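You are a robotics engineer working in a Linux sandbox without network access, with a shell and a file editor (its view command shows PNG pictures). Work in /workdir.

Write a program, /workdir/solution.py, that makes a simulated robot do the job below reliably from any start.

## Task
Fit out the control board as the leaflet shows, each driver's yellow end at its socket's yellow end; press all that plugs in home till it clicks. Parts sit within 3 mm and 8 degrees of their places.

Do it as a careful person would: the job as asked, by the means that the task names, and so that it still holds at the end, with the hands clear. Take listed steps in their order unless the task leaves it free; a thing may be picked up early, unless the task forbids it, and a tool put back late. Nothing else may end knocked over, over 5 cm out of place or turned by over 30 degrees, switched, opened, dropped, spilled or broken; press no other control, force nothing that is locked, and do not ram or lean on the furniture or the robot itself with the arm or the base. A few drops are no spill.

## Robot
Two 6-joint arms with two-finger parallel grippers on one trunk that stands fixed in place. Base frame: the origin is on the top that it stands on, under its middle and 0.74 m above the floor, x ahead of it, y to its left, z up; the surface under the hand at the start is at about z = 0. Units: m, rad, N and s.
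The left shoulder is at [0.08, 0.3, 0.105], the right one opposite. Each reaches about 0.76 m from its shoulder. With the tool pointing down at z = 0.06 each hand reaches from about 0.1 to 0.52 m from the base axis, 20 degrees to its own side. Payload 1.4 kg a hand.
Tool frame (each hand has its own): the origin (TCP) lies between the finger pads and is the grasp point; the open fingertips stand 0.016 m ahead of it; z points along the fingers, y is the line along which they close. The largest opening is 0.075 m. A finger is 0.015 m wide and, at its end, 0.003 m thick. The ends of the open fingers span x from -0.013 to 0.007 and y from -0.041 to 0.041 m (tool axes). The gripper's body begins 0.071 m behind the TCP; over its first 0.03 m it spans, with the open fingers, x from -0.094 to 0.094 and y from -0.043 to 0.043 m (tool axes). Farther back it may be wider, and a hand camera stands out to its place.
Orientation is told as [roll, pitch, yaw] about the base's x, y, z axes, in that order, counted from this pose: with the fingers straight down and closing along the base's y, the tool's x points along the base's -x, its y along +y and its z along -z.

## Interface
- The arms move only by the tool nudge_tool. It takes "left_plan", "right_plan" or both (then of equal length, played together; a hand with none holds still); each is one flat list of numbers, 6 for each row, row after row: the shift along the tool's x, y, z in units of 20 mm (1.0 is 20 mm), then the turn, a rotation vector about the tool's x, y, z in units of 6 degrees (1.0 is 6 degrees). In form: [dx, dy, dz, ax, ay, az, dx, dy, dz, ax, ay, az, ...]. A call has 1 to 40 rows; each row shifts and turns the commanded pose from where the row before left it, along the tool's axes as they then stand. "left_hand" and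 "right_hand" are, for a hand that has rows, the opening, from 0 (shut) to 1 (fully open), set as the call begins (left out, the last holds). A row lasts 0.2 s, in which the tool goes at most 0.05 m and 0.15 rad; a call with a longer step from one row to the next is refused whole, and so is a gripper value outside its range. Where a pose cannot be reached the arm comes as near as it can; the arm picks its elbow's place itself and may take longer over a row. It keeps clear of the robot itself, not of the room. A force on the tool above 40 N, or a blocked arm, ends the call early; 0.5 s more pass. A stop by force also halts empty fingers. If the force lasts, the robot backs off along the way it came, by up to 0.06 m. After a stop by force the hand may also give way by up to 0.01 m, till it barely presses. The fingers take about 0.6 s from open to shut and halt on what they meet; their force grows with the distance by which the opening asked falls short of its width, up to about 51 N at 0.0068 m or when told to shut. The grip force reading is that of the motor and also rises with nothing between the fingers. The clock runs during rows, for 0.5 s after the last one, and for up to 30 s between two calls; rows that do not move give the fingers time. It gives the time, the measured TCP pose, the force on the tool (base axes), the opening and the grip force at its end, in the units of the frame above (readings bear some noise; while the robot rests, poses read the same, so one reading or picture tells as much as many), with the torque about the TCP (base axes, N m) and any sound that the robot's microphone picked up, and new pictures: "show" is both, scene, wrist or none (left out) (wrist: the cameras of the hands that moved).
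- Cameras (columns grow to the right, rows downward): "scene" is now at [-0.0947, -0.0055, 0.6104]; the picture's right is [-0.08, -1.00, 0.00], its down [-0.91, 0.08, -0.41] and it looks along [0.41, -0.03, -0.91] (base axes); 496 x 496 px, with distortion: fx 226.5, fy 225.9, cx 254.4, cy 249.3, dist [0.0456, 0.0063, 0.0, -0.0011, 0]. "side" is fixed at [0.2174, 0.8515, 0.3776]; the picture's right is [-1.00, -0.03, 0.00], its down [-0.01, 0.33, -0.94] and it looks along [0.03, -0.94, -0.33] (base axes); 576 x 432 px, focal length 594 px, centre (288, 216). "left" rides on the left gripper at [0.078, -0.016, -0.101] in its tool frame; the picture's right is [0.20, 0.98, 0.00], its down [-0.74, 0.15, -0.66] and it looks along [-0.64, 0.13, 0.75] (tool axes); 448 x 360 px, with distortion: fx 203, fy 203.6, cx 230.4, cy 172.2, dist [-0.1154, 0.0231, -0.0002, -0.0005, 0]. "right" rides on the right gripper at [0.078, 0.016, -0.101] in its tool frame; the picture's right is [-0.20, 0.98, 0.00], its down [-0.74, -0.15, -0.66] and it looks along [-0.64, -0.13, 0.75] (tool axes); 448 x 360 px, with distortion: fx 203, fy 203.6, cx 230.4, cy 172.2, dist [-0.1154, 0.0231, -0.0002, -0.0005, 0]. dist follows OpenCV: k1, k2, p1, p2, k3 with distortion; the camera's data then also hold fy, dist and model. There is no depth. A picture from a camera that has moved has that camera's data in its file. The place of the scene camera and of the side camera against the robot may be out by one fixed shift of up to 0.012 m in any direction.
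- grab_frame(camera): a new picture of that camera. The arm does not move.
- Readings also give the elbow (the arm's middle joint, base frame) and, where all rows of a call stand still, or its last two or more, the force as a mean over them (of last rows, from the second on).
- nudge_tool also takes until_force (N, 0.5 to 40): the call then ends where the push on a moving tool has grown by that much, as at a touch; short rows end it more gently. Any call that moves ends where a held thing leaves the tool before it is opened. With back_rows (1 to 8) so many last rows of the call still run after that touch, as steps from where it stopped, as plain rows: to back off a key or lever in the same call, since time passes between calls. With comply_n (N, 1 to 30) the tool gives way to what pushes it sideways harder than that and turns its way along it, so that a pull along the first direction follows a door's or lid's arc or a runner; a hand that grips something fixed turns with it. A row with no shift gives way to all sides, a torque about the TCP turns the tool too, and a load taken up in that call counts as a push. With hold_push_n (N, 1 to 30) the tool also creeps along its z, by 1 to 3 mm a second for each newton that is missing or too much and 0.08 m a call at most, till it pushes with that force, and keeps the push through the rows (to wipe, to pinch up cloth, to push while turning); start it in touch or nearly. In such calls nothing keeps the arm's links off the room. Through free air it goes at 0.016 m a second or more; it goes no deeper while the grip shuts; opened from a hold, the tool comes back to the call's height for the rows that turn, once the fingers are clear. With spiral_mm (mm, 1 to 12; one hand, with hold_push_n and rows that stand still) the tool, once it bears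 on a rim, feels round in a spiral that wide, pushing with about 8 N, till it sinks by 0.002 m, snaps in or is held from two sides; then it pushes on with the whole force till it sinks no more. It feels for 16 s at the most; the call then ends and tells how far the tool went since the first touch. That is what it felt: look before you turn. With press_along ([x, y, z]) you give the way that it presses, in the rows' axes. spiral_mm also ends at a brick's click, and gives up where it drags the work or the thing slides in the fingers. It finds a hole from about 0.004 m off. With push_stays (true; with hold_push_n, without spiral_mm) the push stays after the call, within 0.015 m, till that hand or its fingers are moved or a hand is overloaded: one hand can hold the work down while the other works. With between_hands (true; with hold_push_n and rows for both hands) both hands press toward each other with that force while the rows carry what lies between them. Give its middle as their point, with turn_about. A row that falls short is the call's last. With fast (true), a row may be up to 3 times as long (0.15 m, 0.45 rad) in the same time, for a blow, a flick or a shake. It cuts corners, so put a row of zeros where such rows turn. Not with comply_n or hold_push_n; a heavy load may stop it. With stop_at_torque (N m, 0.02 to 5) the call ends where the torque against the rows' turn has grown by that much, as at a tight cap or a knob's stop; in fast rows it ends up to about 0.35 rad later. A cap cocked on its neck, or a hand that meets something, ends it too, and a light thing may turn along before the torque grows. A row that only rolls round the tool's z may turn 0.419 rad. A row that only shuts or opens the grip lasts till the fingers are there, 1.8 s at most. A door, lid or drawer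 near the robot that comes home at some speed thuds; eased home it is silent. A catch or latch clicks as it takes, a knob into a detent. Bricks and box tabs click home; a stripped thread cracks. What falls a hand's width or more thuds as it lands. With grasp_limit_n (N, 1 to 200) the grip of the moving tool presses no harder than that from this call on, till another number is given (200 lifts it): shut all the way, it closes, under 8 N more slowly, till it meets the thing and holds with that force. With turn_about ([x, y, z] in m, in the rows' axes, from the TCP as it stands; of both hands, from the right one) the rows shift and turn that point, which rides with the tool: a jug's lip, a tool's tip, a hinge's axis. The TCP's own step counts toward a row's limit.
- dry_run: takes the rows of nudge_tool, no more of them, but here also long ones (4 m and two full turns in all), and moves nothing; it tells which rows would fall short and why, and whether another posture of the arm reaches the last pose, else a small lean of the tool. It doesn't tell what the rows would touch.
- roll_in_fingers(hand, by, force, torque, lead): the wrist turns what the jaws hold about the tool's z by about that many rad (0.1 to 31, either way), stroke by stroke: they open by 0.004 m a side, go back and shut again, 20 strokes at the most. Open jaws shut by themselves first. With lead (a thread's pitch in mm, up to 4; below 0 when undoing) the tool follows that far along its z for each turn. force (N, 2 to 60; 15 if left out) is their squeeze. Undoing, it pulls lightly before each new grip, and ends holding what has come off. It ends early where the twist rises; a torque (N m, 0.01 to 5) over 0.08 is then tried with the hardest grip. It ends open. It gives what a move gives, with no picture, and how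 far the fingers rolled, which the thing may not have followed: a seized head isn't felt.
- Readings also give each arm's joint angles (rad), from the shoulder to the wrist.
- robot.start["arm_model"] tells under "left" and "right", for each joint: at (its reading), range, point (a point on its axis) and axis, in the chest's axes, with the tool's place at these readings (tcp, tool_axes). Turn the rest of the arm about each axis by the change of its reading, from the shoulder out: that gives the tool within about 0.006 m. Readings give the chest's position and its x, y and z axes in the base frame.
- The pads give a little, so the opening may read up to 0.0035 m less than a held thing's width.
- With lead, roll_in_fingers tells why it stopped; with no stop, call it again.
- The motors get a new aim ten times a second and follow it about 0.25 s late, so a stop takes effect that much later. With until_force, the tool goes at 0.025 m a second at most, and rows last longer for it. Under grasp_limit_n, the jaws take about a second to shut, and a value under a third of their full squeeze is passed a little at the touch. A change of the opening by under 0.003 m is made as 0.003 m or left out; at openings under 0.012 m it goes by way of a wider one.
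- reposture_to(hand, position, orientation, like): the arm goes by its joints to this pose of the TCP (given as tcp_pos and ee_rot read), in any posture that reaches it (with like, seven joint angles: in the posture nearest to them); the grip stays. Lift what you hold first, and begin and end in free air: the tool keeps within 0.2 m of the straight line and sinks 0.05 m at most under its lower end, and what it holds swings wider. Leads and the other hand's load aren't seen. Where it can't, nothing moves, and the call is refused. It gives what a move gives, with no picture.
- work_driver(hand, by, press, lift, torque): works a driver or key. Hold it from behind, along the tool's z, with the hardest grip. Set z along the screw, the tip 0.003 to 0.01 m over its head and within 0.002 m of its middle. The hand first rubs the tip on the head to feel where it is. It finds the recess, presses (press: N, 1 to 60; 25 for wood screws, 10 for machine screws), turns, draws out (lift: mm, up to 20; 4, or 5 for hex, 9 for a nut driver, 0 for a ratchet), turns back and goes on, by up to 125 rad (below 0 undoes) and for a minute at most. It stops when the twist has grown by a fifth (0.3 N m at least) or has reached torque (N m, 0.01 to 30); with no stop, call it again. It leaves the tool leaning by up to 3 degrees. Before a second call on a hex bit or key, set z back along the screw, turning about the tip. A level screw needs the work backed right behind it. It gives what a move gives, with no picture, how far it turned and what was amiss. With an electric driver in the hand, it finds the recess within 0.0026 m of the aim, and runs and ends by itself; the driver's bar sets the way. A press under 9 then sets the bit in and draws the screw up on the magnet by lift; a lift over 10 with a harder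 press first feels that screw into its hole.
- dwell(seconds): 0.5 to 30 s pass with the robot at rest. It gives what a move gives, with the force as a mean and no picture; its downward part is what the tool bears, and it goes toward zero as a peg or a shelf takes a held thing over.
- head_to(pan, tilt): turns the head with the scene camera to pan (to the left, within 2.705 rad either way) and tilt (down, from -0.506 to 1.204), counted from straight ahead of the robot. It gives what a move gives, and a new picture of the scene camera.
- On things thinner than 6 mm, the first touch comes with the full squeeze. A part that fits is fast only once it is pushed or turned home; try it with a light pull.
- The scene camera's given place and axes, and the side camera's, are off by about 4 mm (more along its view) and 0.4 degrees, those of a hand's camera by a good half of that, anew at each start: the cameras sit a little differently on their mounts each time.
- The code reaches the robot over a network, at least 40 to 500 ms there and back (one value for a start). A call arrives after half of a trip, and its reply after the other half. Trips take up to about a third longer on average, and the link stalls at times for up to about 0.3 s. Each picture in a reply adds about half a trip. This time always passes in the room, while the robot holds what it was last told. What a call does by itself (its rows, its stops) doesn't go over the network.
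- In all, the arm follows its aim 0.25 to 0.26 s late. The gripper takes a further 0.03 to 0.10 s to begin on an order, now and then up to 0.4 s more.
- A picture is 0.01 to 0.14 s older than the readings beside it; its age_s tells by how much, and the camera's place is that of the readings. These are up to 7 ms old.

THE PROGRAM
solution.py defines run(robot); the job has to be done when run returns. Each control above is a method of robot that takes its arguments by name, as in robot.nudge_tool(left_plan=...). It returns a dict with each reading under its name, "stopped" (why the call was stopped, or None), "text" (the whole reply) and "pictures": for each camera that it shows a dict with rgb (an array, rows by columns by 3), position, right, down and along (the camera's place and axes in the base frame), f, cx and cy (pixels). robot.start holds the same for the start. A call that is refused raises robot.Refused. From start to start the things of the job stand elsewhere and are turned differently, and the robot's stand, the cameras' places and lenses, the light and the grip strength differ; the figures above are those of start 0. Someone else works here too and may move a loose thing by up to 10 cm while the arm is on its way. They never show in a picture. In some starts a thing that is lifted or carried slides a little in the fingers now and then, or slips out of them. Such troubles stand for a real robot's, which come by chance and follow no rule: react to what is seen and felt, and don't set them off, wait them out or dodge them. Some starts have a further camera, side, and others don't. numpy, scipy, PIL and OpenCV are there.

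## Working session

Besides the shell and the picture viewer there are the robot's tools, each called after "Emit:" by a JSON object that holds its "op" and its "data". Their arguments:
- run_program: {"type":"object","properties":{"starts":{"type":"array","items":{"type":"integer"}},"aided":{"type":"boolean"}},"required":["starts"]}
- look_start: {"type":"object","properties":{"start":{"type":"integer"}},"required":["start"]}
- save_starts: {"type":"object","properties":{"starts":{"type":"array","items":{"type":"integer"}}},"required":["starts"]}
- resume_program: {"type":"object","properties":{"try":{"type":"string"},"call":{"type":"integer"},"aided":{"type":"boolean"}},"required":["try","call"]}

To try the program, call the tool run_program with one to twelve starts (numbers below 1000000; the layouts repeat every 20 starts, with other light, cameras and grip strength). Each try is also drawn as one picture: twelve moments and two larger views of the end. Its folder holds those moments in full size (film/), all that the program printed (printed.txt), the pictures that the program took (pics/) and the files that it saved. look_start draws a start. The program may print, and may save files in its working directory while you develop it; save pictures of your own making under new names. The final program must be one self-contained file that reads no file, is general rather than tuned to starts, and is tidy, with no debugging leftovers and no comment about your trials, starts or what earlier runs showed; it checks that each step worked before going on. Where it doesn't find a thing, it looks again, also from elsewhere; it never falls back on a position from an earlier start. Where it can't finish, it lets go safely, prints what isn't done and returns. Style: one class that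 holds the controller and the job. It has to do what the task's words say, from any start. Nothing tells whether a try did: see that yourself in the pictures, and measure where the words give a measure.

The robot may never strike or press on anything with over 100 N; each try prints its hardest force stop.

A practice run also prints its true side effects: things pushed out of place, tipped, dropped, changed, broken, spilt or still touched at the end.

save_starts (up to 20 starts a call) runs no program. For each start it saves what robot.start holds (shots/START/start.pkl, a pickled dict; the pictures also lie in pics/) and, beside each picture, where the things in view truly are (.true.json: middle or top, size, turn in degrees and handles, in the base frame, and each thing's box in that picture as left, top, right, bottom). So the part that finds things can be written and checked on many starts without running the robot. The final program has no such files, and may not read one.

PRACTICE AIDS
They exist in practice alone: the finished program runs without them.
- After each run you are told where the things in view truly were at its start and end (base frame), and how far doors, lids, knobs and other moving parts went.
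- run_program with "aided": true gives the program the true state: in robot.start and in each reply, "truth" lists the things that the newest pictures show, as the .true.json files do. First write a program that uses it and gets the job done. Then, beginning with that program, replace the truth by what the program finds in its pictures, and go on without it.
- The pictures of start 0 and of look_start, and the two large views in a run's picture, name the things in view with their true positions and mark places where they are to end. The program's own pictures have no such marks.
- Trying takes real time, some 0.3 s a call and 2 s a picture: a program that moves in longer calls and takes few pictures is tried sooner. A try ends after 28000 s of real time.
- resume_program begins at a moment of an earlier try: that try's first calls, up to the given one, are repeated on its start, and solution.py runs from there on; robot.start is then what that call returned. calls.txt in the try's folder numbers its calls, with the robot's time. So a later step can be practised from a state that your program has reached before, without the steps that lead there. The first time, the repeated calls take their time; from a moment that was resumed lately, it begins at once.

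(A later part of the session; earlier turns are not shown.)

```bash
cd /workdir; cat src/c_models.py; sed -n 290,420p src/d_vision.py
```

```text
from b_shapes import *


# ---------------------------------------------------------------- the robot's own shape

# Cross-sections of a finger from its tip back: z, x from, x to, inner face, outer face.
FINGER = ((15.2, -3.4, 6.5, 0, 2.5), (13.7, -5.3, 6.9, 0, 2.8), (-7.5, -24.2, 6.8, 0.3, 6.4),
          (-22.3, -37.4, 7.1, 1.3, 11.1), (-47.3, -59.6, 7.1, 2.7, 21.8), (-57.3, -81, 6, 3.5, 27.1),
          (-64, -92, 7, 3.5, 28))
TIP = np.array([1.5, 0, 15.2]) * MM


def hand_shape(hand, inner, outer=None):
    """A hand with its fingers at an opening, or with the room they sweep between two openings."""
    inner, outer = inner / MM / 2, (outer or inner) / MM / 2
    pieces = []
    for side in (-1, 1):
        cuts = [(z, x0, x1, *sorted((side * (inner + y0), side * (outer + y1)))) for z, x0, x1, y0, y1 in FINGER]
        pieces += [wedge(low, high, 'finger' if low[0] > -50 else 'unknown') for high, low in zip(cuts, cuts[1:])]
    body = [block((-96, 9), span(0, 2 * max(48, outer + 30)), (-100, -60)), block((-76, -12), (-32, 32), (-170, -100))]
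    camera = [block((64, 98), span(-16 * SIDE[hand], 30), (-121, -87)),
              block((-12, 70), span(-8 * SIDE[hand], 28), (-135, -105))]
    return solid(pieces + body + camera, blunt=0.1)


def hand_balls(hand, steps):
    """Points on a shut hand with their radii, and the side to which each moves as it opens."""
    corners = hand_shape(hand, 0).corners
    groups = [([1], 0, -1), ([7], 0, 1), ([0], 0, -1), ([6], 0, 1), ([2, 3], 1, -1), ([8, 9], 1, 1),
              ([4], 2, -1), ([10], 2, 1), ([12, 13, 14, 15], 2, 0)]
    rows = [(*point, (0, 2 * MM, 5 * MM)[level], side)
            for which, level, side in groups for point in skin(corners[which], steps[level])]
    rows = np.unique(np.round(rows, 4), axis=0)
    return Record(points=rows[:, :3], radii=rows[:, 3], sides=rows[:, 4:] * Y_AXIS / 2)


ARM_SHAPES = [solid([block((-48, 48), (-48, 48), (-105, 45))]), solid([block((-45, 45), (-42, 42), (-45, 305))]),
              solid([block((-55, 45), (-38, 38), (-40, 285))]), solid([block((-75, 45), (-42, 42), (-35, 110))])]
ARM_BALLS = [(1, (0.15, 0.21, 0.264), 0.05), (2, (0.07, 0.13, 0.19, 0.25), 0.042), (3, (0.037, 0.074), 0.045)]
STAND = solid([block((-120, 65), (-50, 50), (0, 700)), block((-120, 55), (-300, 300), (0, 125))]
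              + [block((15, 105), span(y, 220), (0, 20)) for y in (-305, 305)]
              + [block((10, 110), span(y, 100), (0, 100)) for y in (-300, 300)])
TABLE = solid([block((-300, 1200), (-1200, 1200), (-300, 0))])
BACKDROP = solid([block((-9000, 9000), (-9000, 9000), (3000, 3100), 'wood')])


# ---------------------------------------------------------------- the things of the job

HALF_TURN = pose(np.diag([-1.0, -1.0, 1.0]))
DRIVER_SOCKETS, FUSE_HOLDERS = (-72, -36, 0, 36, 72), (-88, -56, -24)


def slot(x, y, width, length, top):
    return block(span(x, width), span(y, length), (top - 1, top + 0.02), 'slot')


def board_shape():
    """The control board: x runs toward the extruder socket, y toward the terminals."""
    body = [block((-125, 125), (-85, 85), (0, 34), 'case'), block((-112.3, 112.3), (-72.2, 72.2), (38.4, 40), 'pcb'),
            block(span(22, 30.3), span(-43, 30.3), (40, 51.1), 'black'),
            block(span(72, 9.3), span(-43, 28.3), (40, 49.1), 'cream')]
    details = [slot(72, -43, 2.7, 22.2, 49.1), block(span(90, 13.35), (-85.02, -84), span(18, 5.5), 'slot')]
    details += [block(span(5.5 * k - 20, 2.8), (-85.02, -84), span(16, 17.1), 'slot') for k in range(12)]
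    marks = [(10, -33, 51), (34, -33, 51), (72, -39, 49), (90, -85, 18), (-20, -85, 16), (40, -85, 16)]
    bounds = [block((-82, 82), (46, 70), (40, 51.1))]
    for x in DRIVER_SOCKETS:
        body += [block(span(x, 19.5), span(26, 27.4), (40, 49), 'black')]
        details += [slot(x - 6.35, 26, 2.9, 21.6, 49), slot(x + 6.35, 26, 2.9, 21.6, 49),
                    block(span(x, 19.54), span(38.2, 3.04), (40, 49.1), 'yellow'),
                    rod(x, 50, 3.55, (40, 49.2), 'black'), rod(x, 50, 3.55, (49.2, 49.5), 'white'),
                    block(span(x, 18), span(65.5, 9), (40, 51.1), 'terminal')]
        marks += [(x, 42, 49), (x, 12, 49), (x, 65, 51)]
    for x in FUSE_HOLDERS:
        body += [block(span(x, 9.3), span(-43, 23.3), (40, 50.1), 'black')]
        details += [slot(x, -43, 2.9, 16.8, 50.1)]
        marks += [(x, -38, 50)]
    for x, width, length in ((-80, 7.8, 5.8), (-50, 11.8, 5.8), (-2, 15.8, 15.8), (44, 9.9, 7.9), (82, 14, 6)):
        details += [block(span(x, width), span(-13 if x == -80 else -12, length), (40, 41.7), 'black')]
        marks += [(x, -12, 42)]
    for s in (-1, 1):
        details += [block(span(s * 105, 10), (-70, 70), (-2.9, 0))]
        details += [rod(s * 102, 26, 5.5, (40, 43.1), 'steel'), rod(s * 102, 26, 2.3, (40, 59.5), 'steel'),
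                    slot(22 + s * 8, -43, 2.9, 16.7, 51.1),
                    rod(s * 106, -66, 2.9, (40, 41), 'steel'), rod(s * 106, 66, 2.9, (40, 41), 'steel')]
        bounds += [block(span(s * 102, 6), span(26, 6), (40, 60))]
        marks += [(s * 102, 26, 43), (s * 112, -72, 40), (s * 112, 72, 40), (s * 125, -85, 34)]
    return solid(body + details, body + bounds, marks=np.array(marks) * MM, blunt=0.1)


def driver_shape(colour):
    """Like every part: the plane z = 0 meets its seat, and it plugs in along -z."""
    body = [block(span(0, 15.2), span(0, 20.3), (2.5, 4.1), 'white'), block(span(0, 14), (5.3, 10), (4.1, 10), 'yellow')]
    details = [block(span(0, 10.4), (-10, 4), (4.1, 7.1), colour)]
    details += [block(span(k * 2.925, 1.3), (-10, 4), (4.1, 16), colour) for k in range(-2, 3)]
    bounds = [block(span(0, 13), (-10, 4), (4.1, 16))]
    for x in (-6.35, 6.35):
        body += [block(span(x, 2.5), span(0, 20.3), (0, 2.5), 'black')]
        details += [block(span(x, 0.64), span((k - 3.5) * 2.54, 0.64), (-6, 0), 'gold') for k in range(8)]
        bounds += [block(span(x, 0.64), span(0, 18.4), (-6, 0))]
    return solid(body + details, body + bounds, kind='driver', colour=colour, top=np.array([0, -1.5, 16]) * MM, twins=[np.eye(4)], plug=6 * MM, blunt=0.1,
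                 ups=np.array([X_AXIS, -X_AXIS, Y_AXIS, -Y_AXIS, -Z_AXIS]))


def fuse_shape(colour):
    pieces = [block(span(0, 4), span(0, 18.5), (0, 10.5), colour), block(span(0, 5), span(0, 19), (10.5, 12.5), colour)]
    pieces += [block(span(0, 0.8), span(y, 5.2), (-7, 0), 'steel') for y in (-4.65, 4.65)]
    return solid(pieces, kind='fuse', colour=colour, twins=[np.eye(4), HALF_TURN], plug=7 * MM, blunt=0.1,
                 ups=np.array([X_AXIS, -X_AXIS]))


def relay_shape():
    pieces = [block(span(0, 28), span(0, 28), (0, 25), 'orange')]
    pieces += [block(span(x, 0.8), span(y, 6.3), (-9, 0), 'steel') for x in (-8, 8) for y in (-4.3, 4.3)]
    return solid(pieces, kind='relay', colour='orange', twins=[np.eye(4), HALF_TURN], plug=9 * MM, blunt=0.1,
                 ups=np.r_[np.eye(3), -np.eye(3)])


def radio_shape():
    pieces = [block(span(0, 1.6), span(0, 25), (0, 22), 'purple'), block(span(0, 6), span(0, 25), (22, 32), 'purple'),
              block(span(0, 1.6), span(0, 21), (-6, 0), 'purple')]
    shield = block(span(0, 3), span(0, 16), (4, 20), 'shield')
    return solid(pieces + [shield], pieces, kind='radio', colour='purple', twins=[np.eye(4), HALF_TURN], plug=6 * MM, blunt=0.1,
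                 ups=np.array([X_AXIS, -X_AXIS, Z_AXIS]))


def stick_shape():
    body, plug = (span(0, 18), span(0, 9), (0, 40)), block(span(0, 12), span(0, 4.5), (-12, 0), 'steel')
    return solid([bevelled(*body[:2], (-1.5, 40.5), 0.9, 'ivory'), plug], [block(*body), plug], kind='stick', colour='ivory',
                 twins=[np.eye(4), HALF_TURN], plug=12 * MM, blunt=0.1, ups=np.array([Y_AXIS, -Y_AXIS]))


def bridge_shape():
    deck = [block(span(0, 220), span(0, 46), (30, 40), 'grey')]
    details = [rod(x, 0, 19, (29.98, 40.02), 'black', 16) for x in (-52, 0, 52)]
    details += [rod(x, 0, 5.5, (0, 30), 'grey') for x in (-102, 102)]
    legs = [block(span(x, 11), span(0, 11), (0, 30)) for x in (-102, 102)]
    return solid(deck + details, deck + legs, kind='bridge', colour='grey', twins=[np.eye(4), HALF_TURN], plug=16.4 * MM,
                 blunt=0.1, ups=np.array([Y_AXIS, -Y_AXIS, Z_AXIS, -Z_AXIS]))


def leaflet_steps():
    """What goes where on the control board, in the leaflet's order."""
    axis_driver = driver_shape('blue')
    rows = [(f'{name} driver', axis_driver, (x, 26, 49)) for name, x in zip(('X', 'Y', 'Z1', 'Z2'), DRIVER_SOCKETS)]
    rows += [('extruder driver', driver_shape('red'), (DRIVER_SOCKETS[-1], 26, 49))]
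    rows += [(f'{amps} A fuse', fuse_shape(colour), (x, -43, 50.1))
             for amps, colour, x in zip((10, 15, 30), ('scarlet', 'blue', 'green'), FUSE_HOLDERS)]
    rows += [('relay', relay_shape(), (22, -43, 51.1)), ('radio card', radio_shape(), (72, -43, 49.1)),
             ('memory stick', stick_shape(), (90, -85, 18)), ('fan bridge', bridge_shape(), (0, 26, 43.1))]
    return [Record(name=name, shape=shape, part=None, presses=0, shifts=0, seat=pose(spin(X_AXIS, np.pi / 2 * (shape.kind == 'stick')), np.array(at) * MM))
            for name, shape, at in rows]


def holder(x, y, width, length, top, slots, long):
    return [block(span(x, width), span(y, length), (9, top), 'pink')] + [slot(x + s, y, 2.9, long, top) for s in slots]


def parts_board_shape(hand):
    """The board with foam holders on one hand's side, its y axis pointing away from the robot."""
    if hand == 'left':
        groups = [holder(x, y, 22.5, 29.3, 19, (-6.35, 6.35), 21.6) for x, y in ((-65, -75), (0, -75), (65, -75), (0, 0))]
        groups += [holder(-40, 75, 30.5, 30.5, 20, (-8, 8), 16.7), holder(55, 60, 12, 29, 19, (0,), 22),
                   [block(span(-65, 29.3), span(0, 22.5), (9, 19), 'pink'), slot(-65, -6.35, 21.6, 2.9, 19),
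                    slot(-65, 6.35, 21.6, 2.9, 19)]]
    else:
        groups = [holder(x, -75, 12.5, 25.5, 20, (0,), 16.8) for x in (-80, -30, 20)]
        groups += [[block(span(x, 4), span(55, 4), (9, 12), 'black')] for x in (-102, 102)]
    plate = block(span(0, 210 if hand == 'left' else 250), (-120, 120), (0, 9), 'ply')
    marks = np.r_[[g[0].verts[4:].mean(0) for g in groups], plate.verts[4:]]
    rest = [block(span(80, 12), (-78, -48), (9, 15))] * (hand == 'right')
    return solid([plate] + sum(groups, rest), [plate] + rest + [g[0] for g in groups], marks=marks, blunt=0.25)


def leaflet_shape():
    """The leaflet leans back from its foot, which runs along its y axis."""
    return solid([wedge((0, 0, 193, -210, 210), (267, 186, 195, -210, 210))])


LEAFLET_FOOT = solid([block((0, 30), (-212, 212), (0, 1), 'paper'), block((-20, 0), (-240, 240), (0, 1), 'wood'),
                      block((0, 30), (-245, -222), (0, 1), 'wood'), block((0, 30), (222, 245), (0, 1), 'wood')])
    """How unlike the traits of each pixel are to a colour, lit or in shadow at some cost; from 0 to 2.5."""
    least = 2.5
    for shade, cost in ((np.array(colour), 0), (np.multiply(colour, [0.5, 0.44, 0.37]) + [7, 5, 3], shadow)):
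        own = traits(shade.astype(F32))
        vivid = np.r_[own[:2] - 11, 0]
        spread = np.diag([3.3, 3.3, 12]) ** 2 + np.outer(vivid, vivid) / 20
        off = (look - own) @ np.linalg.cholesky(np.linalg.inv(spread)).astype(F32)
        least = np.minimum(least, cost + 1.2 * np.log1p((off * off).sum(-1) / 3))
    return least


def evidence(rgb, paints, grounds):
    """How much each pixel speaks for each paint rather than for one of the background colours."""
    look = traits(rgb)
    ground = np.min([unlikeness(look, colour, 0.8) for colour in grounds], 0)
    signs = np.stack([ground - unlikeness(look, PAINT[paint], 0.2) for paint in paints], -1)
    if 'steel' in paints:  # It mirrors the other paints.
        steel = signs[..., paints.index('steel')]
        np.maximum(steel, signs.max(-1) - 0.4, out=steel)
    return signs


def grounds_round(view, spot, radius):
    """The main colours in a ring round a camera point."""
    ring = spin(Z_AXIS, np.arange(48) * np.pi / 24)[:, None, :, 0] * radius * np.array([1.05, 1.2, 1.35, 1.5])[:, None]
    px = np.clip(pixels(view.lens, spot + ring @ facing(spot).T), 0, np.subtract(view.lens.size, 1)).astype(int)
    samples = view.rgb[px[..., 1], px[..., 0]].reshape(-1, 3)
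    cv2.setRNGSeed(0)
    _, labels, colours = cv2.kmeans(samples, 4, None, (1, 8, 0), 2, cv2.KMEANS_PP_CENTERS)
    return colours[np.bincount(labels.ravel(), minlength=4) > 0.12 * len(samples)] + 1


def stencils_of(shape, size=28, count=160):
    """Where a shape's paints show from many sides."""
    if shape.stencils is None:
        cell = 2.15 * shape.radius / size
        lens = lens_of(0.2 / cell, 0.2 / cell, size / 2 - 0.5, size / 2 - 0.5, np.zeros(5), (size, size))
        k = np.arange(count)
        sides = np.swapaxes(spin(Z_AXIS, k * 2.399963) @ spin(Y_AXIS, np.arccos(1 - (2 * k + 1) / count)), 1, 2)
        window = np.array([(0, 0), lens.size])
        keys = [render(lens, window, shape, pose(R, 0.2 * Z_AXIS - R @ shape.middle))[0] for R in sides]
        masks = np.array([halved(shape.named[k]).ravel() for k in keys])
        shape.stencils = Record(size=size, cell=cell, sides=sides, masks=masks)
    return shape.stencils


def guesses(view, shape, spot, grounds, up, keep, turns=24, slack=6):
    """Likely poses of a shape whose middle is near a camera point; those that lie flat are favoured."""
    stencils = stencils_of(shape)
    size, wide = stencils.size, stencils.size + 2 * slack
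    steps = (np.arange(wide) - wide / 2 + 0.5) * stencils.cell
    plane = np.stack([*np.meshgrid(steps, steps), np.zeros((wide, wide))], -1).reshape(-1, 3)
    rolls = facing(spot) @ spin(Z_AXIS, np.arange(turns) * 2 * np.pi / turns)
    points = carry(pose(rolls, spot), plane).reshape(-1, 3)
    window = window_of(view.lens, points, 2)
    if np.diff(window, axis=0).min() < 4:
        return []
    signs = evidence(crop(view.rgb, window), shape.names, grounds) * crop(view.open, window)[..., None]
    signs = blur(signs, 0.5 * stencils.cell * view.lens.f / norm(spot))
    px = (pixels(view.lens, points) - window[0]).astype(F32).reshape(-1, wide, 2)
    patches = np.stack([cv2.remap(s.copy(), px, None, cv2.INTER_LINEAR) for s in np.moveaxis(signs, -1, 0)], -1)
    patches = patches.reshape(turns, wide, wide, -1)
    shifts = np.array([(i, j) for i in range(0, 2 * slack + 1, 2) for j in range(0, 2 * slack + 1, 2)])
    scores = np.stack([patches[:, j:j + size, i:i + size].reshape(turns, -1) @ stencils.masks.T for i, j in shifts])
    centres = carry(pose(rolls, spot), np.pad(shifts[scores.argmax(0)] - slack, [(0, 0), (0, 0), (0, 1)]) * stencils.cell)
    R, scores = (rolls[:, None] @ stencils.sides).reshape(-1, 3, 3), scores.max(0).ravel()
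    scores = scores + 0.15 * abs(scores.max()) * abs(up @ R).max(1) ** 8
    found = []
    for _ in range(keep):
        k = scores.argmax()
        found.append(pose(R[k], centres.reshape(-1, 3)[k] - R[k] @ shape.middle))
        for twin in shape.twins:
            scores[(R * (R[k] @ twin[:3, :3])).sum((1, 2)) > 1 + 2 * np.cos(0.6)] = -np.inf
    return found


def merit(view, shape, X, others, grounds, reach=0):
    """The best shift of a shape in the picture within reach, the evidence for it, and the pixels it covers."""
    window = window_of(view.lens, carry(X, shape.verts), 2)
    if np.diff(window, axis=0).min() < 4:
        return X, 0, 0
    masks = halved(shape.named[render(view.lens, window, shape, X, others)[0]])
    wide = window + [[-reach], [reach]]
    inside = np.clip(wide, 0, view.lens.size)
    signs = evidence(crop(view.rgb, inside), shape.names, grounds) * crop(view.open, inside)[..., None]
    signs = np.pad(signs, [*abs(wide - inside).T[::-1], (0, 0)])
    match = sum(cv2.matchTemplate(signs[..., k], masks[..., k], cv2.TM_CCORR) for k in range(masks.shape[-1]))
    j, i = np.unravel_index(match.argmax(), match.shape)
    middle = carry(X, shape.middle)
    ray = rays_of(view.lens, pixels(view.lens, middle) + (i - reach, j - reach))
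    return shifted(X, unit(ray) * norm(middle) - middle), float(match[j, i]), float(masks.sum())


PLAN_CELL, PLAN_LOW, PLAN_HIGH = 0.003, np.array([0, -0.7]), np.array([0.8, 0.7])


def plan_pixels(view, camera, height):
    """For the cells of a level grid over the table: their pixels, and whether the picture shows them."""
    x, y = np.meshgrid(*map(np.arange, PLAN_LOW, PLAN_HIGH, [PLAN_CELL] * 2))
    P = carry(inv(camera), np.stack([x, y, np.full(x.shape, height)], -1).reshape(-1, 3)).reshape(x.shape + (3,))
    px = pixels(view.lens, P).astype(F32)
    shown = in_picture(view.lens, px, 1) & (norm(P[..., :2]) < view.lens.widest * P[..., 2])
    return px * shown[..., None], shown * cv2.remap(view.open, px * shown[..., None], None, cv2.INTER_LINEAR)


def plan_of(views, height, paints, grounds):
    """The evidence for each paint on a level grid, as the mean over pictures given with their cameras."""
    total, weight = 0, 0.05
    for view, camera in views:
        px, shown = plan_pixels(view, camera, height)
        signs = evidence(cv2.remap(view.rgb, px, None, cv2.INTER_LINEAR), paints, grounds)
        total, weight = total + signs * shown[..., None], weight + shown[..., None]
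    return (total / weight).astype(F32)


def plan_search(plan, shape, paints, yaws, lying=np.eye(3)):
    """For each turn about the vertical: how well a shape's top view fits the plan at best, and its pose there."""
    size = 2 * int(shape.radius / PLAN_CELL) + 3
    lens = lens_of(5 / PLAN_CELL, 5 / PLAN_CELL, size // 2, size // 2, np.zeros(5), (size, size))
    top_view = pose(DOWN @ lying, 5 * Z_AXIS - DOWN @ lying @ shape.middle)
    masks = halved(shape.named[render(lens, np.array([(0, 0), lens.size]), shape, top_view)[0]])[:, ::-1]
    found = []
    for yaw in yaws:
        turn = cv2.getRotationMatrix2D((size // 2, size // 2), -np.degrees(yaw), 1)
        match = sum(cv2.filter2D(plan[..., k], -1, cv2.warpAffine(masks[..., shape.names.index(paint)], turn, (size, size)),
                                 borderType=cv2.BORDER_CONSTANT) for k, paint in enumerate(paints))
        j, i = np.unravel_index(match.argmax(), match.shape)
        R = spin(Z_AXIS, yaw) @ lying
        origin = PLAN_LOW + np.array([i, j]) * PLAN_CELL - (R @ shape.middle)[:2]
        found.append((float(match[j, i]), pose(R, [*origin, -(shape.verts @ R[2]).min()])))
    return sorted(found, key=lambda f: -f[0])
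```

```bash
cd /workdir; sed -n 1,290p src/d_vision.py
```

```text
from c_models import *


# ---------------------------------------------------------------- drawing

def lens_of(f, fy, cx, cy, dist, size):
    """A camera's optics, with the rays of its pixels at single and double density."""
    lens = Record(K=np.array([[f, 0, cx], [0, fy, cy], [0, 0, 1]]), f=f, dist=np.array(dist, float), size=size, rays={})
    for fine in (1, 2):
        col, row = np.meshgrid(np.arange(size[0] * fine), np.arange(size[1] * fine))
        jitter = (np.stack([row, col], -1) * 0.381966 % 1 - 0.5) * (fine > 1)
        rays = rays_of(lens, (np.stack([col, row], -1) + 0.5 + jitter) / fine - 0.5).astype(F32)
        lens.rays[fine] = rays[..., 0].copy(), rays[..., 1].copy()
    (uy, ux), (vy, vx) = map(np.gradient, lens.rays[1])
    lens.stretch = np.stack([vy, -uy, -vx, ux], -1) / (ux * vy - uy * vx)[..., None]
    lens.widest = 1.05 * float(np.hypot(*lens.rays[1]).max())
    return lens


def rays_of(lens, px):
    px = np.asarray(px, float)
    flat = cv2.undistortPointsIter(px.reshape(-1, 1, 2), lens.K, lens.dist, None, None, (1, 12, 0))
    return np.concatenate([flat.reshape(px.shape), np.ones(px.shape[:-1] + (1,))], -1)


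def pixels(lens, P):
    depth = np.maximum(P[..., 2], 1e-3)
    x, y = P[..., 0] / depth, P[..., 1] / depth
    r2 = np.minimum(x * x + y * y, lens.widest ** 2)
    k1, k2, p1, p2, k3 = lens.dist
    gain = 1 + r2 * (k1 + r2 * (k2 + r2 * k3))
    return np.stack([lens.K[0, 0] * (x * gain + p2 * r2) + lens.K[0, 2],
                     lens.K[1, 1] * (y * gain + p1 * r2) + lens.K[1, 2]], -1)


def in_picture(lens, px, border=0):
    return ((px >= border) & (px <= np.subtract(lens.size, 1 + border))).all(-1)


def flow(lens, P, pivot):
    """Pixels of camera points, and how they move with a twist about the pivot."""
    px = pixels(lens, P)
    return px, np.moveaxis(pixels(lens, carry(twist(np.eye(6) * 1e-4, pivot), P)) - px, 0, -1) / 1e-4


def window_of(lens, P, pad):
    px = pixels(lens, P)
    return np.clip([px.min(0) - pad, px.max(0) + pad + 1], 0, lens.size).astype(int)


def crop(image, window, fine=1):
    (x0, y0), (x1, y1) = window * fine
    return image[y0:y1, x0:x1]


def blur(image, sigma):
    return cv2.GaussianBlur(image, (0, 0), sigma).reshape(image.shape) if sigma > 0 else image


def halved(image):
    small = cv2.resize(image, (image.shape[1] // 2, image.shape[0] // 2), interpolation=cv2.INTER_AREA)
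    return small.reshape(small.shape[:2] + image.shape[2:])


def render(lens, window, shape, X, others=()):
    """Keys and inverse depth of a shape at double density; other shapes hide it. X leads into the camera's frame."""
    U, V = (crop(g, window, 2) for g in lens.rays[2])
    nearness, keys = np.zeros(U.shape, F32), np.zeros(U.shape, np.uint8)
    for rank, (body, Y) in enumerate([(shape, X), *others]):
        if rank == 1:
            screen = np.where(nearness > 0, nearness * (1 + 0.001 * nearness), np.inf)
        verts = carry(Y, body.verts)
        px = pixels(lens, verts)
        low, high = np.minimum.reduceat(px, body.firsts), np.maximum.reduceat(px, body.firsts)
        pad = 1 + np.minimum(((high - low).max(1, keepdims=True) / 45) ** 2, 200)
        boxes = np.clip(2 * (np.stack([low - pad, high + pad + 1], 1) - window[0]), 0, U.shape[::-1]).astype(int)
        shown = (boxes[:, 1] > boxes[:, 0]).all(1) & (np.maximum.reduceat(verts[:, 2], body.firsts) > 0.01)
        for k in np.flatnonzero(shown):
            p, box = body.pieces[k], boxes[k]
            normals = p.normals @ Y[:3, :3].T
            d = p.offsets + normals @ Y[:3, 3]
            planes = (normals / np.where(abs(d) < 1e-9, 1e-9, d)[:, None]).astype(F32)
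            u, v, far = crop(U, box), crop(V, box), crop(screen if rank else nearness, box).copy()
            near, ids = np.full(u.shape, np.inf, F32), np.ones(u.shape, np.uint8)
            for a, front, key in zip(planes, d < 0, p.ids):
                w = a[0] * u + a[1] * v + a[2]
                if not front:
                    np.maximum(far, w, out=far)
                    continue
                if not rank:
                    np.copyto(ids, key, where=w < near)
                np.minimum(near, w, out=near)
            hit = (near > far) & (d < 0).any()
            np.copyto(crop(keys, box), ids, where=hit)
            if not rank:
                np.copyto(crop(nearness, box), near, where=hit)
    return keys, nearness


# ---------------------------------------------------------------- fitting a shape to a picture

def filled_in(values, weight, sigma):
    """A smooth estimate of the values from the weighted pixels, taken from farther off where there are none."""
    rows, cols = weight.shape
    sums = blur(np.concatenate([values * weight[..., None], weight[..., None]], -1), sigma)
    wide = cv2.resize(blur(cv2.resize(sums, (cols // 3 + 1, rows // 3 + 1)), sigma), (cols, rows))
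    sums = sums + 0.02 * wide + 1e-4 * wide.mean((0, 1))
    return sums[..., :-1] / (sums[..., -1:] + 1e-12)


def compare(view, shape, X, others, pivot, soft):
    """Normal equations for the twist that brings the drawn shape onto the picture; shades are fitted along."""
    lens, sigma = view.lens, np.hypot(view.blur, soft)
    window = window_of(lens, carry(X, shape.verts), 6 + 3 * soft)
    if np.diff(window, axis=0).min() < 8:
        return None
    keys, nearness = render(lens, window, shape, X, others)
    shown = np.flatnonzero(np.bincount(keys.ravel(), minlength=3)[2:]) + 2
    cover = np.stack([blur(halved((keys == k).astype(F32)), sigma) for k in (0, 1, *shown)], -1)
    back, known, cover = cover[..., 0], np.clip(1 - 8 * cover[..., 1], 0, 1), cover[..., 2:]
    image = blur(crop(view.rgb, window), soft)
    moments = np.concatenate([image, (image * image).sum(-1, keepdims=True)], -1)
    ground = filled_in(moments, known * (back > 0.97), 1.5 + soft)
    unrest, ground = np.maximum(ground[..., 3] - (ground[..., :3] ** 2).sum(-1), 0), ground[..., :3]
    weight = known * (back < 0.97) / (1 + back * back * unrest / 300)
    used = weight > 0
    if (used & (back < 0.5)).sum() < 12:
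        return None

    a, y, trust, paints = cover[used], (image - back[..., None] * ground)[used], weight[used], shape.colours[shown]
    gain = ((a @ paints * y).sum() + 1) / (((a @ paints) ** 2).sum() + 1)
    stiffness = 1.5 + 15 * soft
    for _ in range(2):
        aw = a.T * trust
        colours = np.linalg.solve(aw @ a + stiffness * np.eye(len(shown)), aw @ y + stiffness * gain * paints)
        trust = weight[used] / (1 + ((y - a @ colours) ** 2).sum(1) / 1500)
    drawn = cover @ colours.astype(F32) + back[..., None] * ground
    rest = image - drawn
    for k in np.flatnonzero((weight[used] @ a > 150) & (soft < 1)):
        drawn += cover[..., k, None] * filled_in(rest, known * cover[..., k] ** 4 + F32(1e-6), 3 + soft)
    rest = image - drawn
    error = (rest * rest).sum(-1)

    gx, gy = (cv2.Sobel(drawn, -1, *d, ksize=1) / 2 for d in ((1, 0), (0, 1)))
    noise = 60 + 0.02 * (gx * gx + gy * gy).sum(-1)
    near = cv2.dilate(nearness, np.ones((int(4 * sigma + 2) | 1,) * 2, np.uint8))[1::2, 1::2]
    used &= near > 0
    u, v = (crop(g, window)[used][:, None] for g in lens.rays[1])
    near, stretch, gx, gy = near[used][:, None], crop(lens.stretch, window)[used], gx[used], gy[used]
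    gu, gv = gx * stretch[:, :1] + gy * stretch[:, 2:3], gx * stretch[:, 1:2] + gy * stretch[:, 3:]
    pull = -np.stack([gu, gv, -gu * u - gv * v], -1) * near[..., None]
    lever = np.stack([u, v, 1 + 0 * u], -1) / near[..., None] - pivot
    J = np.concatenate([pull, np.cross(lever, pull)], -1).reshape(-1, 6)
    Jw = J.T * np.repeat((weight / (noise + blur(error, 1.0)))[used], 3)
    info, pull = Jw @ J, Jw @ rest[used].ravel()
    # Neighbouring pixels err alike, so no fit is believed to better than a part of a pixel.
    sharpness = np.trace(info[:2, :2]) / 2 * (norm(pivot) / lens.f) ** 2
    scale = 1 / (4 + sharpness * (shape.blunt * (1 + soft)) ** 2)
    misfit, plain = np.log1p(error / noise), np.log1p(((image - blur(image, 1.5 + soft)) ** 2).sum(-1) / 60)
    return Record(info=info * scale, pull=pull * scale, cost=float((weight * misfit).sum() / weight.sum()),
                  edges=float((known * (back < 0.995) * (plain - misfit)).sum()))


def align(view, shape, X, others, belief, softs):
    """The pose near X that best fits both the picture and the belief, with the last normal equations."""
    firmness, fit = np.linalg.inv(belief.cov), None
    for soft, steps in softs:
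        for _ in range(steps):
            fit = compare(view, shape, X, others, belief.pivot, soft)
            if fit is None:
                return None
            fit.X = X
            step = np.linalg.solve(fit.info + firmness, fit.pull - firmness @ gap(X, belief.X, belief.pivot))
            X = twist(1.4 * step, belief.pivot) @ X
            if step @ fit.info @ step < 0.3:
                break
    return fit


def align_all(shots, shape, X, softs, tilt=0.4):
    """Fits a shape in the base frame to several pictures, each of whose cameras may be slightly off."""
    firm, loose = np.linalg.inv(scatter(0.0008, 0.005)), np.linalg.inv(scatter(0.008, [tilt, tilt, 0.4]))
    start, poses = X, [X] * len(shots)
    for soft in softs:
        pivot, terms = carry(X, shape.middle), []
        total, pull = loose.copy(), -loose @ gap(X, start, pivot)
        for shot, Y in zip(shots, poses):
            fit = compare(shot.view, shape, shot.into @ Y, shot.others, carry(shot.into, pivot), soft)
            axes, off = np.kron(np.eye(2), shot.into[:3, :3]), gap(Y, X, pivot)
            info, own = (axes.T @ fit.info @ axes, fit.pull @ axes) if fit else (0 * firm, 0 * off)
            give = np.linalg.inv(info + firm)
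            total += firm @ give @ info
            pull += firm @ give @ (own + info @ off)
            terms.append((give, own - firm @ off))
        step = np.linalg.solve(total, pull)
        poses = [twist(1.4 * give @ (own + firm @ step), pivot) @ Y for (give, own), Y in zip(terms, poses)]
        X = twist(1.4 * step, pivot) @ X
    return X, poses, np.linalg.inv(total)


def traits(rgb):
    grey = rgb.mean(-1, keepdims=True)
    return np.concatenate([(rgb[..., :2] - rgb[..., 1:]) * (110 / (grey + 35)), 45 * np.log(grey + 18)], -1)


def outline(lens, shape, X, others):
    """Points of a shape where its paints are seen to end, in its own frame, and their normals in the picture."""
    window = window_of(lens, carry(X, shape.verts), 4)
    if np.diff(window, axis=0).min() < 4:
        return [], []
    keys, nearness = render(lens, window, shape, X, others)
    masks, free = shape.named[keys], cv2.erode((keys != 1).astype(np.uint8), np.ones((5, 5), np.uint8), borderValue=0) > 0
    inner = cv2.erode(masks, cv2.getStructuringElement(cv2.MORPH_CROSS, (3, 3))).reshape(masks.shape)
    edge = np.nonzero((masks > inner) & free[..., None])
    normals = -unit(np.stack([slope[edge] for slope in np.gradient(blur(masks, 1.5), axis=(1, 0))], -1) + 1e-9)
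    px = (np.c_[edge[1], edge[0]] + 0.5 + 0.5 * normals) / 2 - 0.5 + window[0]
    return (carry(inv(X), rays_of(lens, px) / nearness[edge[:2]][:, None]), normals) if len(px) else ([], [])


def trace(view, shape, others, belief, rng):
    """The pose within the belief at which a shape's outline lies best on the picture's edges, whatever its shading."""
    look, firmness, best, cov = traits(view.rgb), np.linalg.inv(belief.cov), np.zeros(6), 2 * belief.cov
    for soft, count in ((1.5, 2400), (1.0, 1200), (0.6, 1000), (0.4, 800), (0.4, 800)):
        points, normals = outline(view.lens, shape, twist(best, belief.pivot) @ belief.X, others)
        length = len(points) / 2
        if length < 20:
            return None
        points, normals = points[::len(points) // 150 + 1], normals[::len(points) // 150 + 1]
        tries = np.r_[[best], rng.multivariate_normal(best, cov, count, method='eigh')]
        px = pixels(view.lens, carry(twist(tries, belief.pivot) @ belief.X, points)).astype(F32)
        slope = sum(cv2.remap(slope, px, None, cv2.INTER_LINEAR) * n[:, None]
                    for slope, n in zip(np.gradient(blur(look, soft), axis=(1, 0)), normals.T.astype(F32)))
        strength = np.log1p((slope * slope).sum(-1) / 4)
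        score = strength.mean(1) - 0.01 * (tries @ firmness * tries).sum(1)
        top = np.argsort(-score)[:count // 40]
        best = tries[top[0]]
        cov = (tries[top] - best).T @ (tries[top] - best) / len(top) + belief.cov / 500
    X = twist(tries[top[:5]].mean(0), belief.pivot) @ belief.X
    J = np.einsum('ni,nij->nj', normals, flow(view.lens, carry(X, points), belief.pivot)[1])
    weight = np.minimum(strength[top[0]] / 4, 1) ** 2 / len(points) / (0.15 ** 2 + 4 / length)
    return Record(X=X, score=score[top[0]], length=length, info=J.T * weight @ J, pull=np.zeros(6))


def peak_offset(before, at, after):
    return (before - after) / (2 * (before - 2 * at + after) - 1e-9)


def lock(view, shape, X, others, cov, pivot, reach):
    """Moves a large shape onto the picture by matching patches round its marks; also tells how many of how many agree."""
    lens = view.lens
    keys, _ = render(lens, np.array([(0, 0), lens.size]), shape, X, others)
    colours = shape.colours * np.array([1 if k[1] in (5, -1) else 0.6 for k in shape.keys], F32)[:, None]
    hidden, want = halved((keys == 1).astype(F32)), traits(blur(halved(colours[keys]), 0.8))
    have = cv2.copyMakeBorder(traits(blur(view.rgb, 0.5)), *[reach] * 4, cv2.BORDER_REPLICATE)
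    marks, found, tried = carry(X, shape.marks), [], 0
    for mark, px in zip(marks, pixels(lens, marks)):
        if mark[2] < 0.03 or not in_picture(lens, px, 3):
            continue
        window = window_of(lens, mark[None], np.clip(0.015 * lens.f / mark[2], 5, 22))
        if crop(hidden, window).mean() > 0.1:
            continue
        tried += 1
        match = cv2.matchTemplate(crop(have, window + [[0], [2 * reach]]), crop(want, window), cv2.TM_CCOEFF_NORMED)
        j, i = np.unravel_index(match.argmax(), match.shape)
        if match[j, i] > 0.4 and 0 < i < 2 * reach and 0 < j < 2 * reach:
            offset = i + peak_offset(*match[j, i - 1:i + 2]), j + peak_offset(*match[j - 1:j + 2, i])
            found.append([*mark, *(px + offset - reach)])
    if len(found) < 3:
        return X, 0, tried
    marks, seen = np.hsplit(np.array(found), [3])
    px, J = flow(lens, marks, pivot)
    firmness = np.linalg.inv(cov)
    picks = np.random.default_rng(0).random((150, len(marks))).argsort()[:, :3]
    At = J[picks].reshape(-1, 6, 6).transpose(0, 2, 1)
    steps = np.linalg.solve(At @ At.transpose(0, 2, 1) + firmness, At @ (seen - px)[picks].reshape(-1, 6, 1))[..., 0]
    error = ((seen - px - np.einsum('nij,kj->kni', J, steps)) ** 2).sum(-1)
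    step = steps[np.argmin(np.minimum(error, 6).sum(1) + 0.3 * (steps @ firmness * steps).sum(1))]
    for _ in range(5):
        px, J = flow(lens, carry(twist(step, pivot), marks), pivot)
        error = ((seen - px) ** 2).sum(-1)
        Jw = J / (1 + error[:, None, None] / 1.5) ** 2
        step += np.linalg.solve(np.einsum('nij,nik->jk', Jw, J) + firmness,
                                np.einsum('nij,ni->j', Jw, seen - px) - firmness @ step)
    return twist(step, pivot) @ X, int((error < 2).sum()), tried


# ---------------------------------------------------------------- finding a shape by its colours

def unlikeness(look, colour, shadow):
    """How unlike the traits of each pixel are to a colour, lit or in shadow at some cost; from 0 to 2.5."""
```

```bash
cd /workdir; cat dev/wrapper_full.py; cat dev/rec.py; cat dev/sub.py; cat dev/rng.sh dev/notes.sh; cat dev/clicks.py; ls runs | tail -30; df -h . | tail -1
```

```text
import sys,os,shutil
if not os.path.exists('src'): shutil.copytree('/workdir/src','src',ignore=shutil.ignore_patterns('__pycache__'))
sys.path[:0]=['/workdir/dev']
from rec import *
sys.path.insert(0,os.path.abspath('src'))
from l_job import *
import resource
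class Enough(BaseException): pass
def run(robot):
    cv2.setNumThreads(1); robot=Recorder(robot); j=Job(); j.setup(robot); logger(j); shower(j); events(j); fit=j.fit; log=j.log; n=[0]
    def fit_saved(step):
        if step.part is None:
            save(j,f'job_{robot.n}.pkl'); j.log('STEP',step.name); fit(step)
    def counted(*w):
        log(*w); n[0]+=w[0]=='SETBACK'
        if w[0]=='SETBACK' and not isinstance(w[1],Setback): import traceback; log('BUG',traceback.format_exc())
        if n[0]>22 or j.reply['time_s']>2600 or os.path.exists('/workdir/STOP'): raise Enough
    j.fit=fit_saved; j.log=counted
    try: j.work()
    except Enough: print('cut short')
    save(j,'job_end.pkl')
    print('cpu %d s, %d MB'%(time.process_time(),resource.getrusage(0).ru_maxrss/1024))
import os; os.environ["OPENBLAS_NUM_THREADS"]="1"
import sys,pickle,time; sys.path[:0]=['/workdir/src','/workdir/dev']
import numpy as np
np.set_printoptions(precision=2,suppress=True,linewidth=200)
class Recorder:
    def __init__(s,robot):
        s.robot=robot; s.start=robot.start; s.Refused=robot.Refused; s.f=open('log.pkl','wb'); s.n=0; os.path.exists('src') or os.system('mkdir -p src; cp /workdir/src/*.py src/'); s.put('start',{},robot.start)
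    def put(s,*a): pickle.dump(a,s.f); s.f.flush()
    def __getattr__(s,name):
        def call(**kw):
            r=getattr(s.robot,name)(**kw); s.n+=1; s.put(name,kw,r); return r
        return call
def load(run):
    out=[]
    with open(f'/workdir/runs/{run}/log.pkl','rb') as f:
        while True:
            try: out.append(pickle.load(f))
            except Exception: return out
def logger(j,name='notes.txt'):
    f=open(name,'w')
    def log(*w): print('%.0f'%j.reply.get('time_s',0),getattr(j.robot,'n',0),*[np.round(x,2) if isinstance(x,(float,np.ndarray,np.floating)) else x for x in w],file=f,flush=True)
    j.log=log
def save(j,path):
    d={k:v for k,v in vars(j).items() if k not in('robot','log','lenses','lens','shown','fit')+EVENTS}; d['reply']={k:v for k,v in j.reply.items() if k!='pictures'}
    S=[(t.shape,t.shape.stencils,t.shape.grasps) for t in j.things]
    for sh,*_ in S: sh.stencils=sh.grasps=None
    pickle.dump(d,open(path,'wb'))
    for sh,st,gr in S: sh.stencils,sh.grasps=st,gr
def restore(cls,path,robot=None):
    j=cls(); vars(j).update(pickle.load(open(path,'rb'))); j.robot=robot; j.lenses={}; j.lens={}; vars(j).setdefault('shunned',[])
    for s in j.steps: vars(s).setdefault('shifts',0)
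    run=os.path.dirname(path)
    with open(run+'/log.pkl','rb') as f: st=pickle.load(f)[2]
    if 'pictures' in st and hasattr(j,'view_of'):
        for h in st['pictures']:
            if h!='side': j.view_of(h,st['pictures'][h])
    return j
class Replay:
    """Feeds recorded replies back, from call number first on."""
    class Refused(Exception): pass
    class End(BaseException): pass
    def __init__(s,run,first=0): s.L=load(run); s.start=s.L[0][2]; s.n=first
    def __getattr__(s,name):
        def call(**kw):
            s.n+=1
            if s.n>=len(s.L) or s.L[s.n][0]!=name or set(s.L[s.n][1])!=set(kw): raise Replay.End(s.n)
            return s.L[s.n][2]
        return call
def shower(j):
    """Saves a zoomed overlay for each look."""
    import cv2; from mont import overlay,zoom; from d_vision import window_of,carry,inv,crop
    os.makedirs('look',exist_ok=True)
    def shown(view,part):
        if part.X is None: return
        m=carry(inv(j.camera(view)),j.middle(part)); w=window_of(view.lens,m[None],45 if part.shape.radius<.05 else 180)
        if np.diff(w,axis=0).min()<10: return
        f=3 if part.shape.radius<.05 else 1
        im=np.hstack([zoom(np.clip(crop(view.rgb,w),0,255).astype(np.uint8),f),overlay(j,view,[part,j.board],f,w)])
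        cv2.imwrite('look/%04d_%s.jpg'%(j.robot.n,view.name),im[...,::-1],[1,92])
    j.shown=shown
def events(j,path='events.pkl'):
    """Records estimator events for passive replays."""
    f=open(path,'wb')
    def wrap(name):
        inner=getattr(j,name)
        def call(*a):
            b=[('part',j.parts.index(x)) if any(x is p for p in j.parts) else x for x in a]
            pickle.dump((j.robot.n+(name=='look'),name,b),f); f.flush(); return inner(*a)
        setattr(j,name,call)
    for name in EVENTS:
        if hasattr(j,name): wrap(name)
EVENTS=('look','attach','bear','release')
def stream(path):
    out=[]
    with open(path,'rb') as f:
        while True:
            try: out.append(pickle.load(f))
            except Exception: return out
def passive(cls,run,first,last=10**9,each=None,log=None):
    L=load(run); j=restore(cls,f'/workdir/runs/{run}/job_{first}.pkl'); E=stream(f'/workdir/runs/{run}/events.pkl'); from a_geometry import Record
    j.robot=Record(n=first); j.log=log or (lambda *a:None); j.snap=lambda h:j.view_of(h,j.reply['pictures'][h]); j.sight_board=lambda v:j.sight_large(j.board,v)
    if each: each(j)
    for n in range(first+1,min(last+1,len(L))):
        j.robot.n=n
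        if L[n][0]=='nudge_tool': j.note(L[n][2])
        for m,name,a in E:
            if m==n: getattr(j,name)(*[j.parts[x[1]] if isinstance(x,tuple) and x[0]=='part' else x for x in a])
    return j
def rerun(run,first,hook,own=True):
    """Runs the run's own code again on its recorded replies, from a saved job on; hook(j,*words) gets the log."""
    if own: sys.path.insert(0,f'/workdir/runs/{run}/src')
    import l_job,cv2; cv2.setNumThreads(1)
    j=restore(l_job.Job,f'/workdir/runs/{run}/job_{first}.pkl',Replay(run,first)); j.log=lambda *w:hook(j,*w)
    name=[l.split(None,3)[3].strip() for l in open(f'/workdir/runs/{run}/notes.txt',errors='ignore') if l.split()[1:3] in ([str(first),'STEP'],[str(first),'ACT'])][-1]
    j.reply=j.robot.L[first][2]; k=[s.name for s in j.steps].index(name)
    try:
        for s in j.steps[k:]+j.steps: j.fit(s)
    except Replay.End as e: print('replay ends',e)
    return j
def sub(path,a,b,n=1):
    path='/workdir/'+path; s=open(path).read(); assert a in s,(path,a); open(path,'w').write(s.replace(a,b,n))
def between(path,a,b,new):
    path='/workdir/'+path; s=open(path).read(); i=s.index(a); k=s.index(b,i) if b else len(s); open(path,'w').write(s[:i]+new+s[k:])
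#!/bin/bash
# rng.sh run lo hi [exclude] [width]
awk -v a=$2 -v b=$3 '$2>=a && $2<=b' /workdir/runs/$1/notes.txt | grep -av "${4:-large}" | sed 's/np.float64//g; s/\(\.[0-9][0-9]\)[0-9]*/\1/g; s/  */ /g; s/\[ /[/g' | cut -c1-${5:-170}
#!/bin/bash
# notes.sh run pattern
grep -a "$2" /workdir/runs/$1/notes.txt | sed 's/np.float64//g; s/\(\.[0-9][0-9]\)[0-9]*/\1/g; s/  */ /g; s/\[ /[/g' | cut -c1-${3:-170}
import sys,glob,re
for run in sorted(glob.glob(f'/workdir/runs/{sys.argv[1]}_start*')):
    print('==',run.split('/')[-1]); line=''
    for l in open(run+'/notes.txt',errors='ignore'):
        w=l.replace('[',' ').replace(']',' ').split()
        if len(w)<3: continue
        if w[2]=='STEP':
            if line: print(line)
            line='%-9s'%(w[3])
        elif w[2]=='press' and float(w[4])>5: line+=' %s'%w[4]+('*(%.0f)'%(sum(float(x)**2 for x in w[5:8])**.5) if 'snap' in l else '')
        elif w[2]=='PECK': line+=' p%.1f'%float(w[7])
        elif w[2]=='SEAT': line+=' |%.1f'%float(w[-1])
        elif w[2]=='PLAN' : line+=' '+''.join(x.strip("',")[0].upper() for x in w if 'left' in x or 'right' in x)
        elif w[2]=='SETBACK': line+=' X'
        elif w[2]=='END': line+=' END'
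    print(line[:700])
021_start0
021_start11
021_start2
021_start3
021_start6
021_start8
022_start21
022_start24
022_start25
022_start27
022_start29
022_start30
022_start32
022_start33
022_start35
022_start37
022_start38
022_start39
023_start41
023_start42
023_start43
023_start46
023_start47
023_start48
023_start49
023_start50
023_start51
023_start53
023_start54
023_start56
/dev/vda        252G   13G   70G  15% /
```

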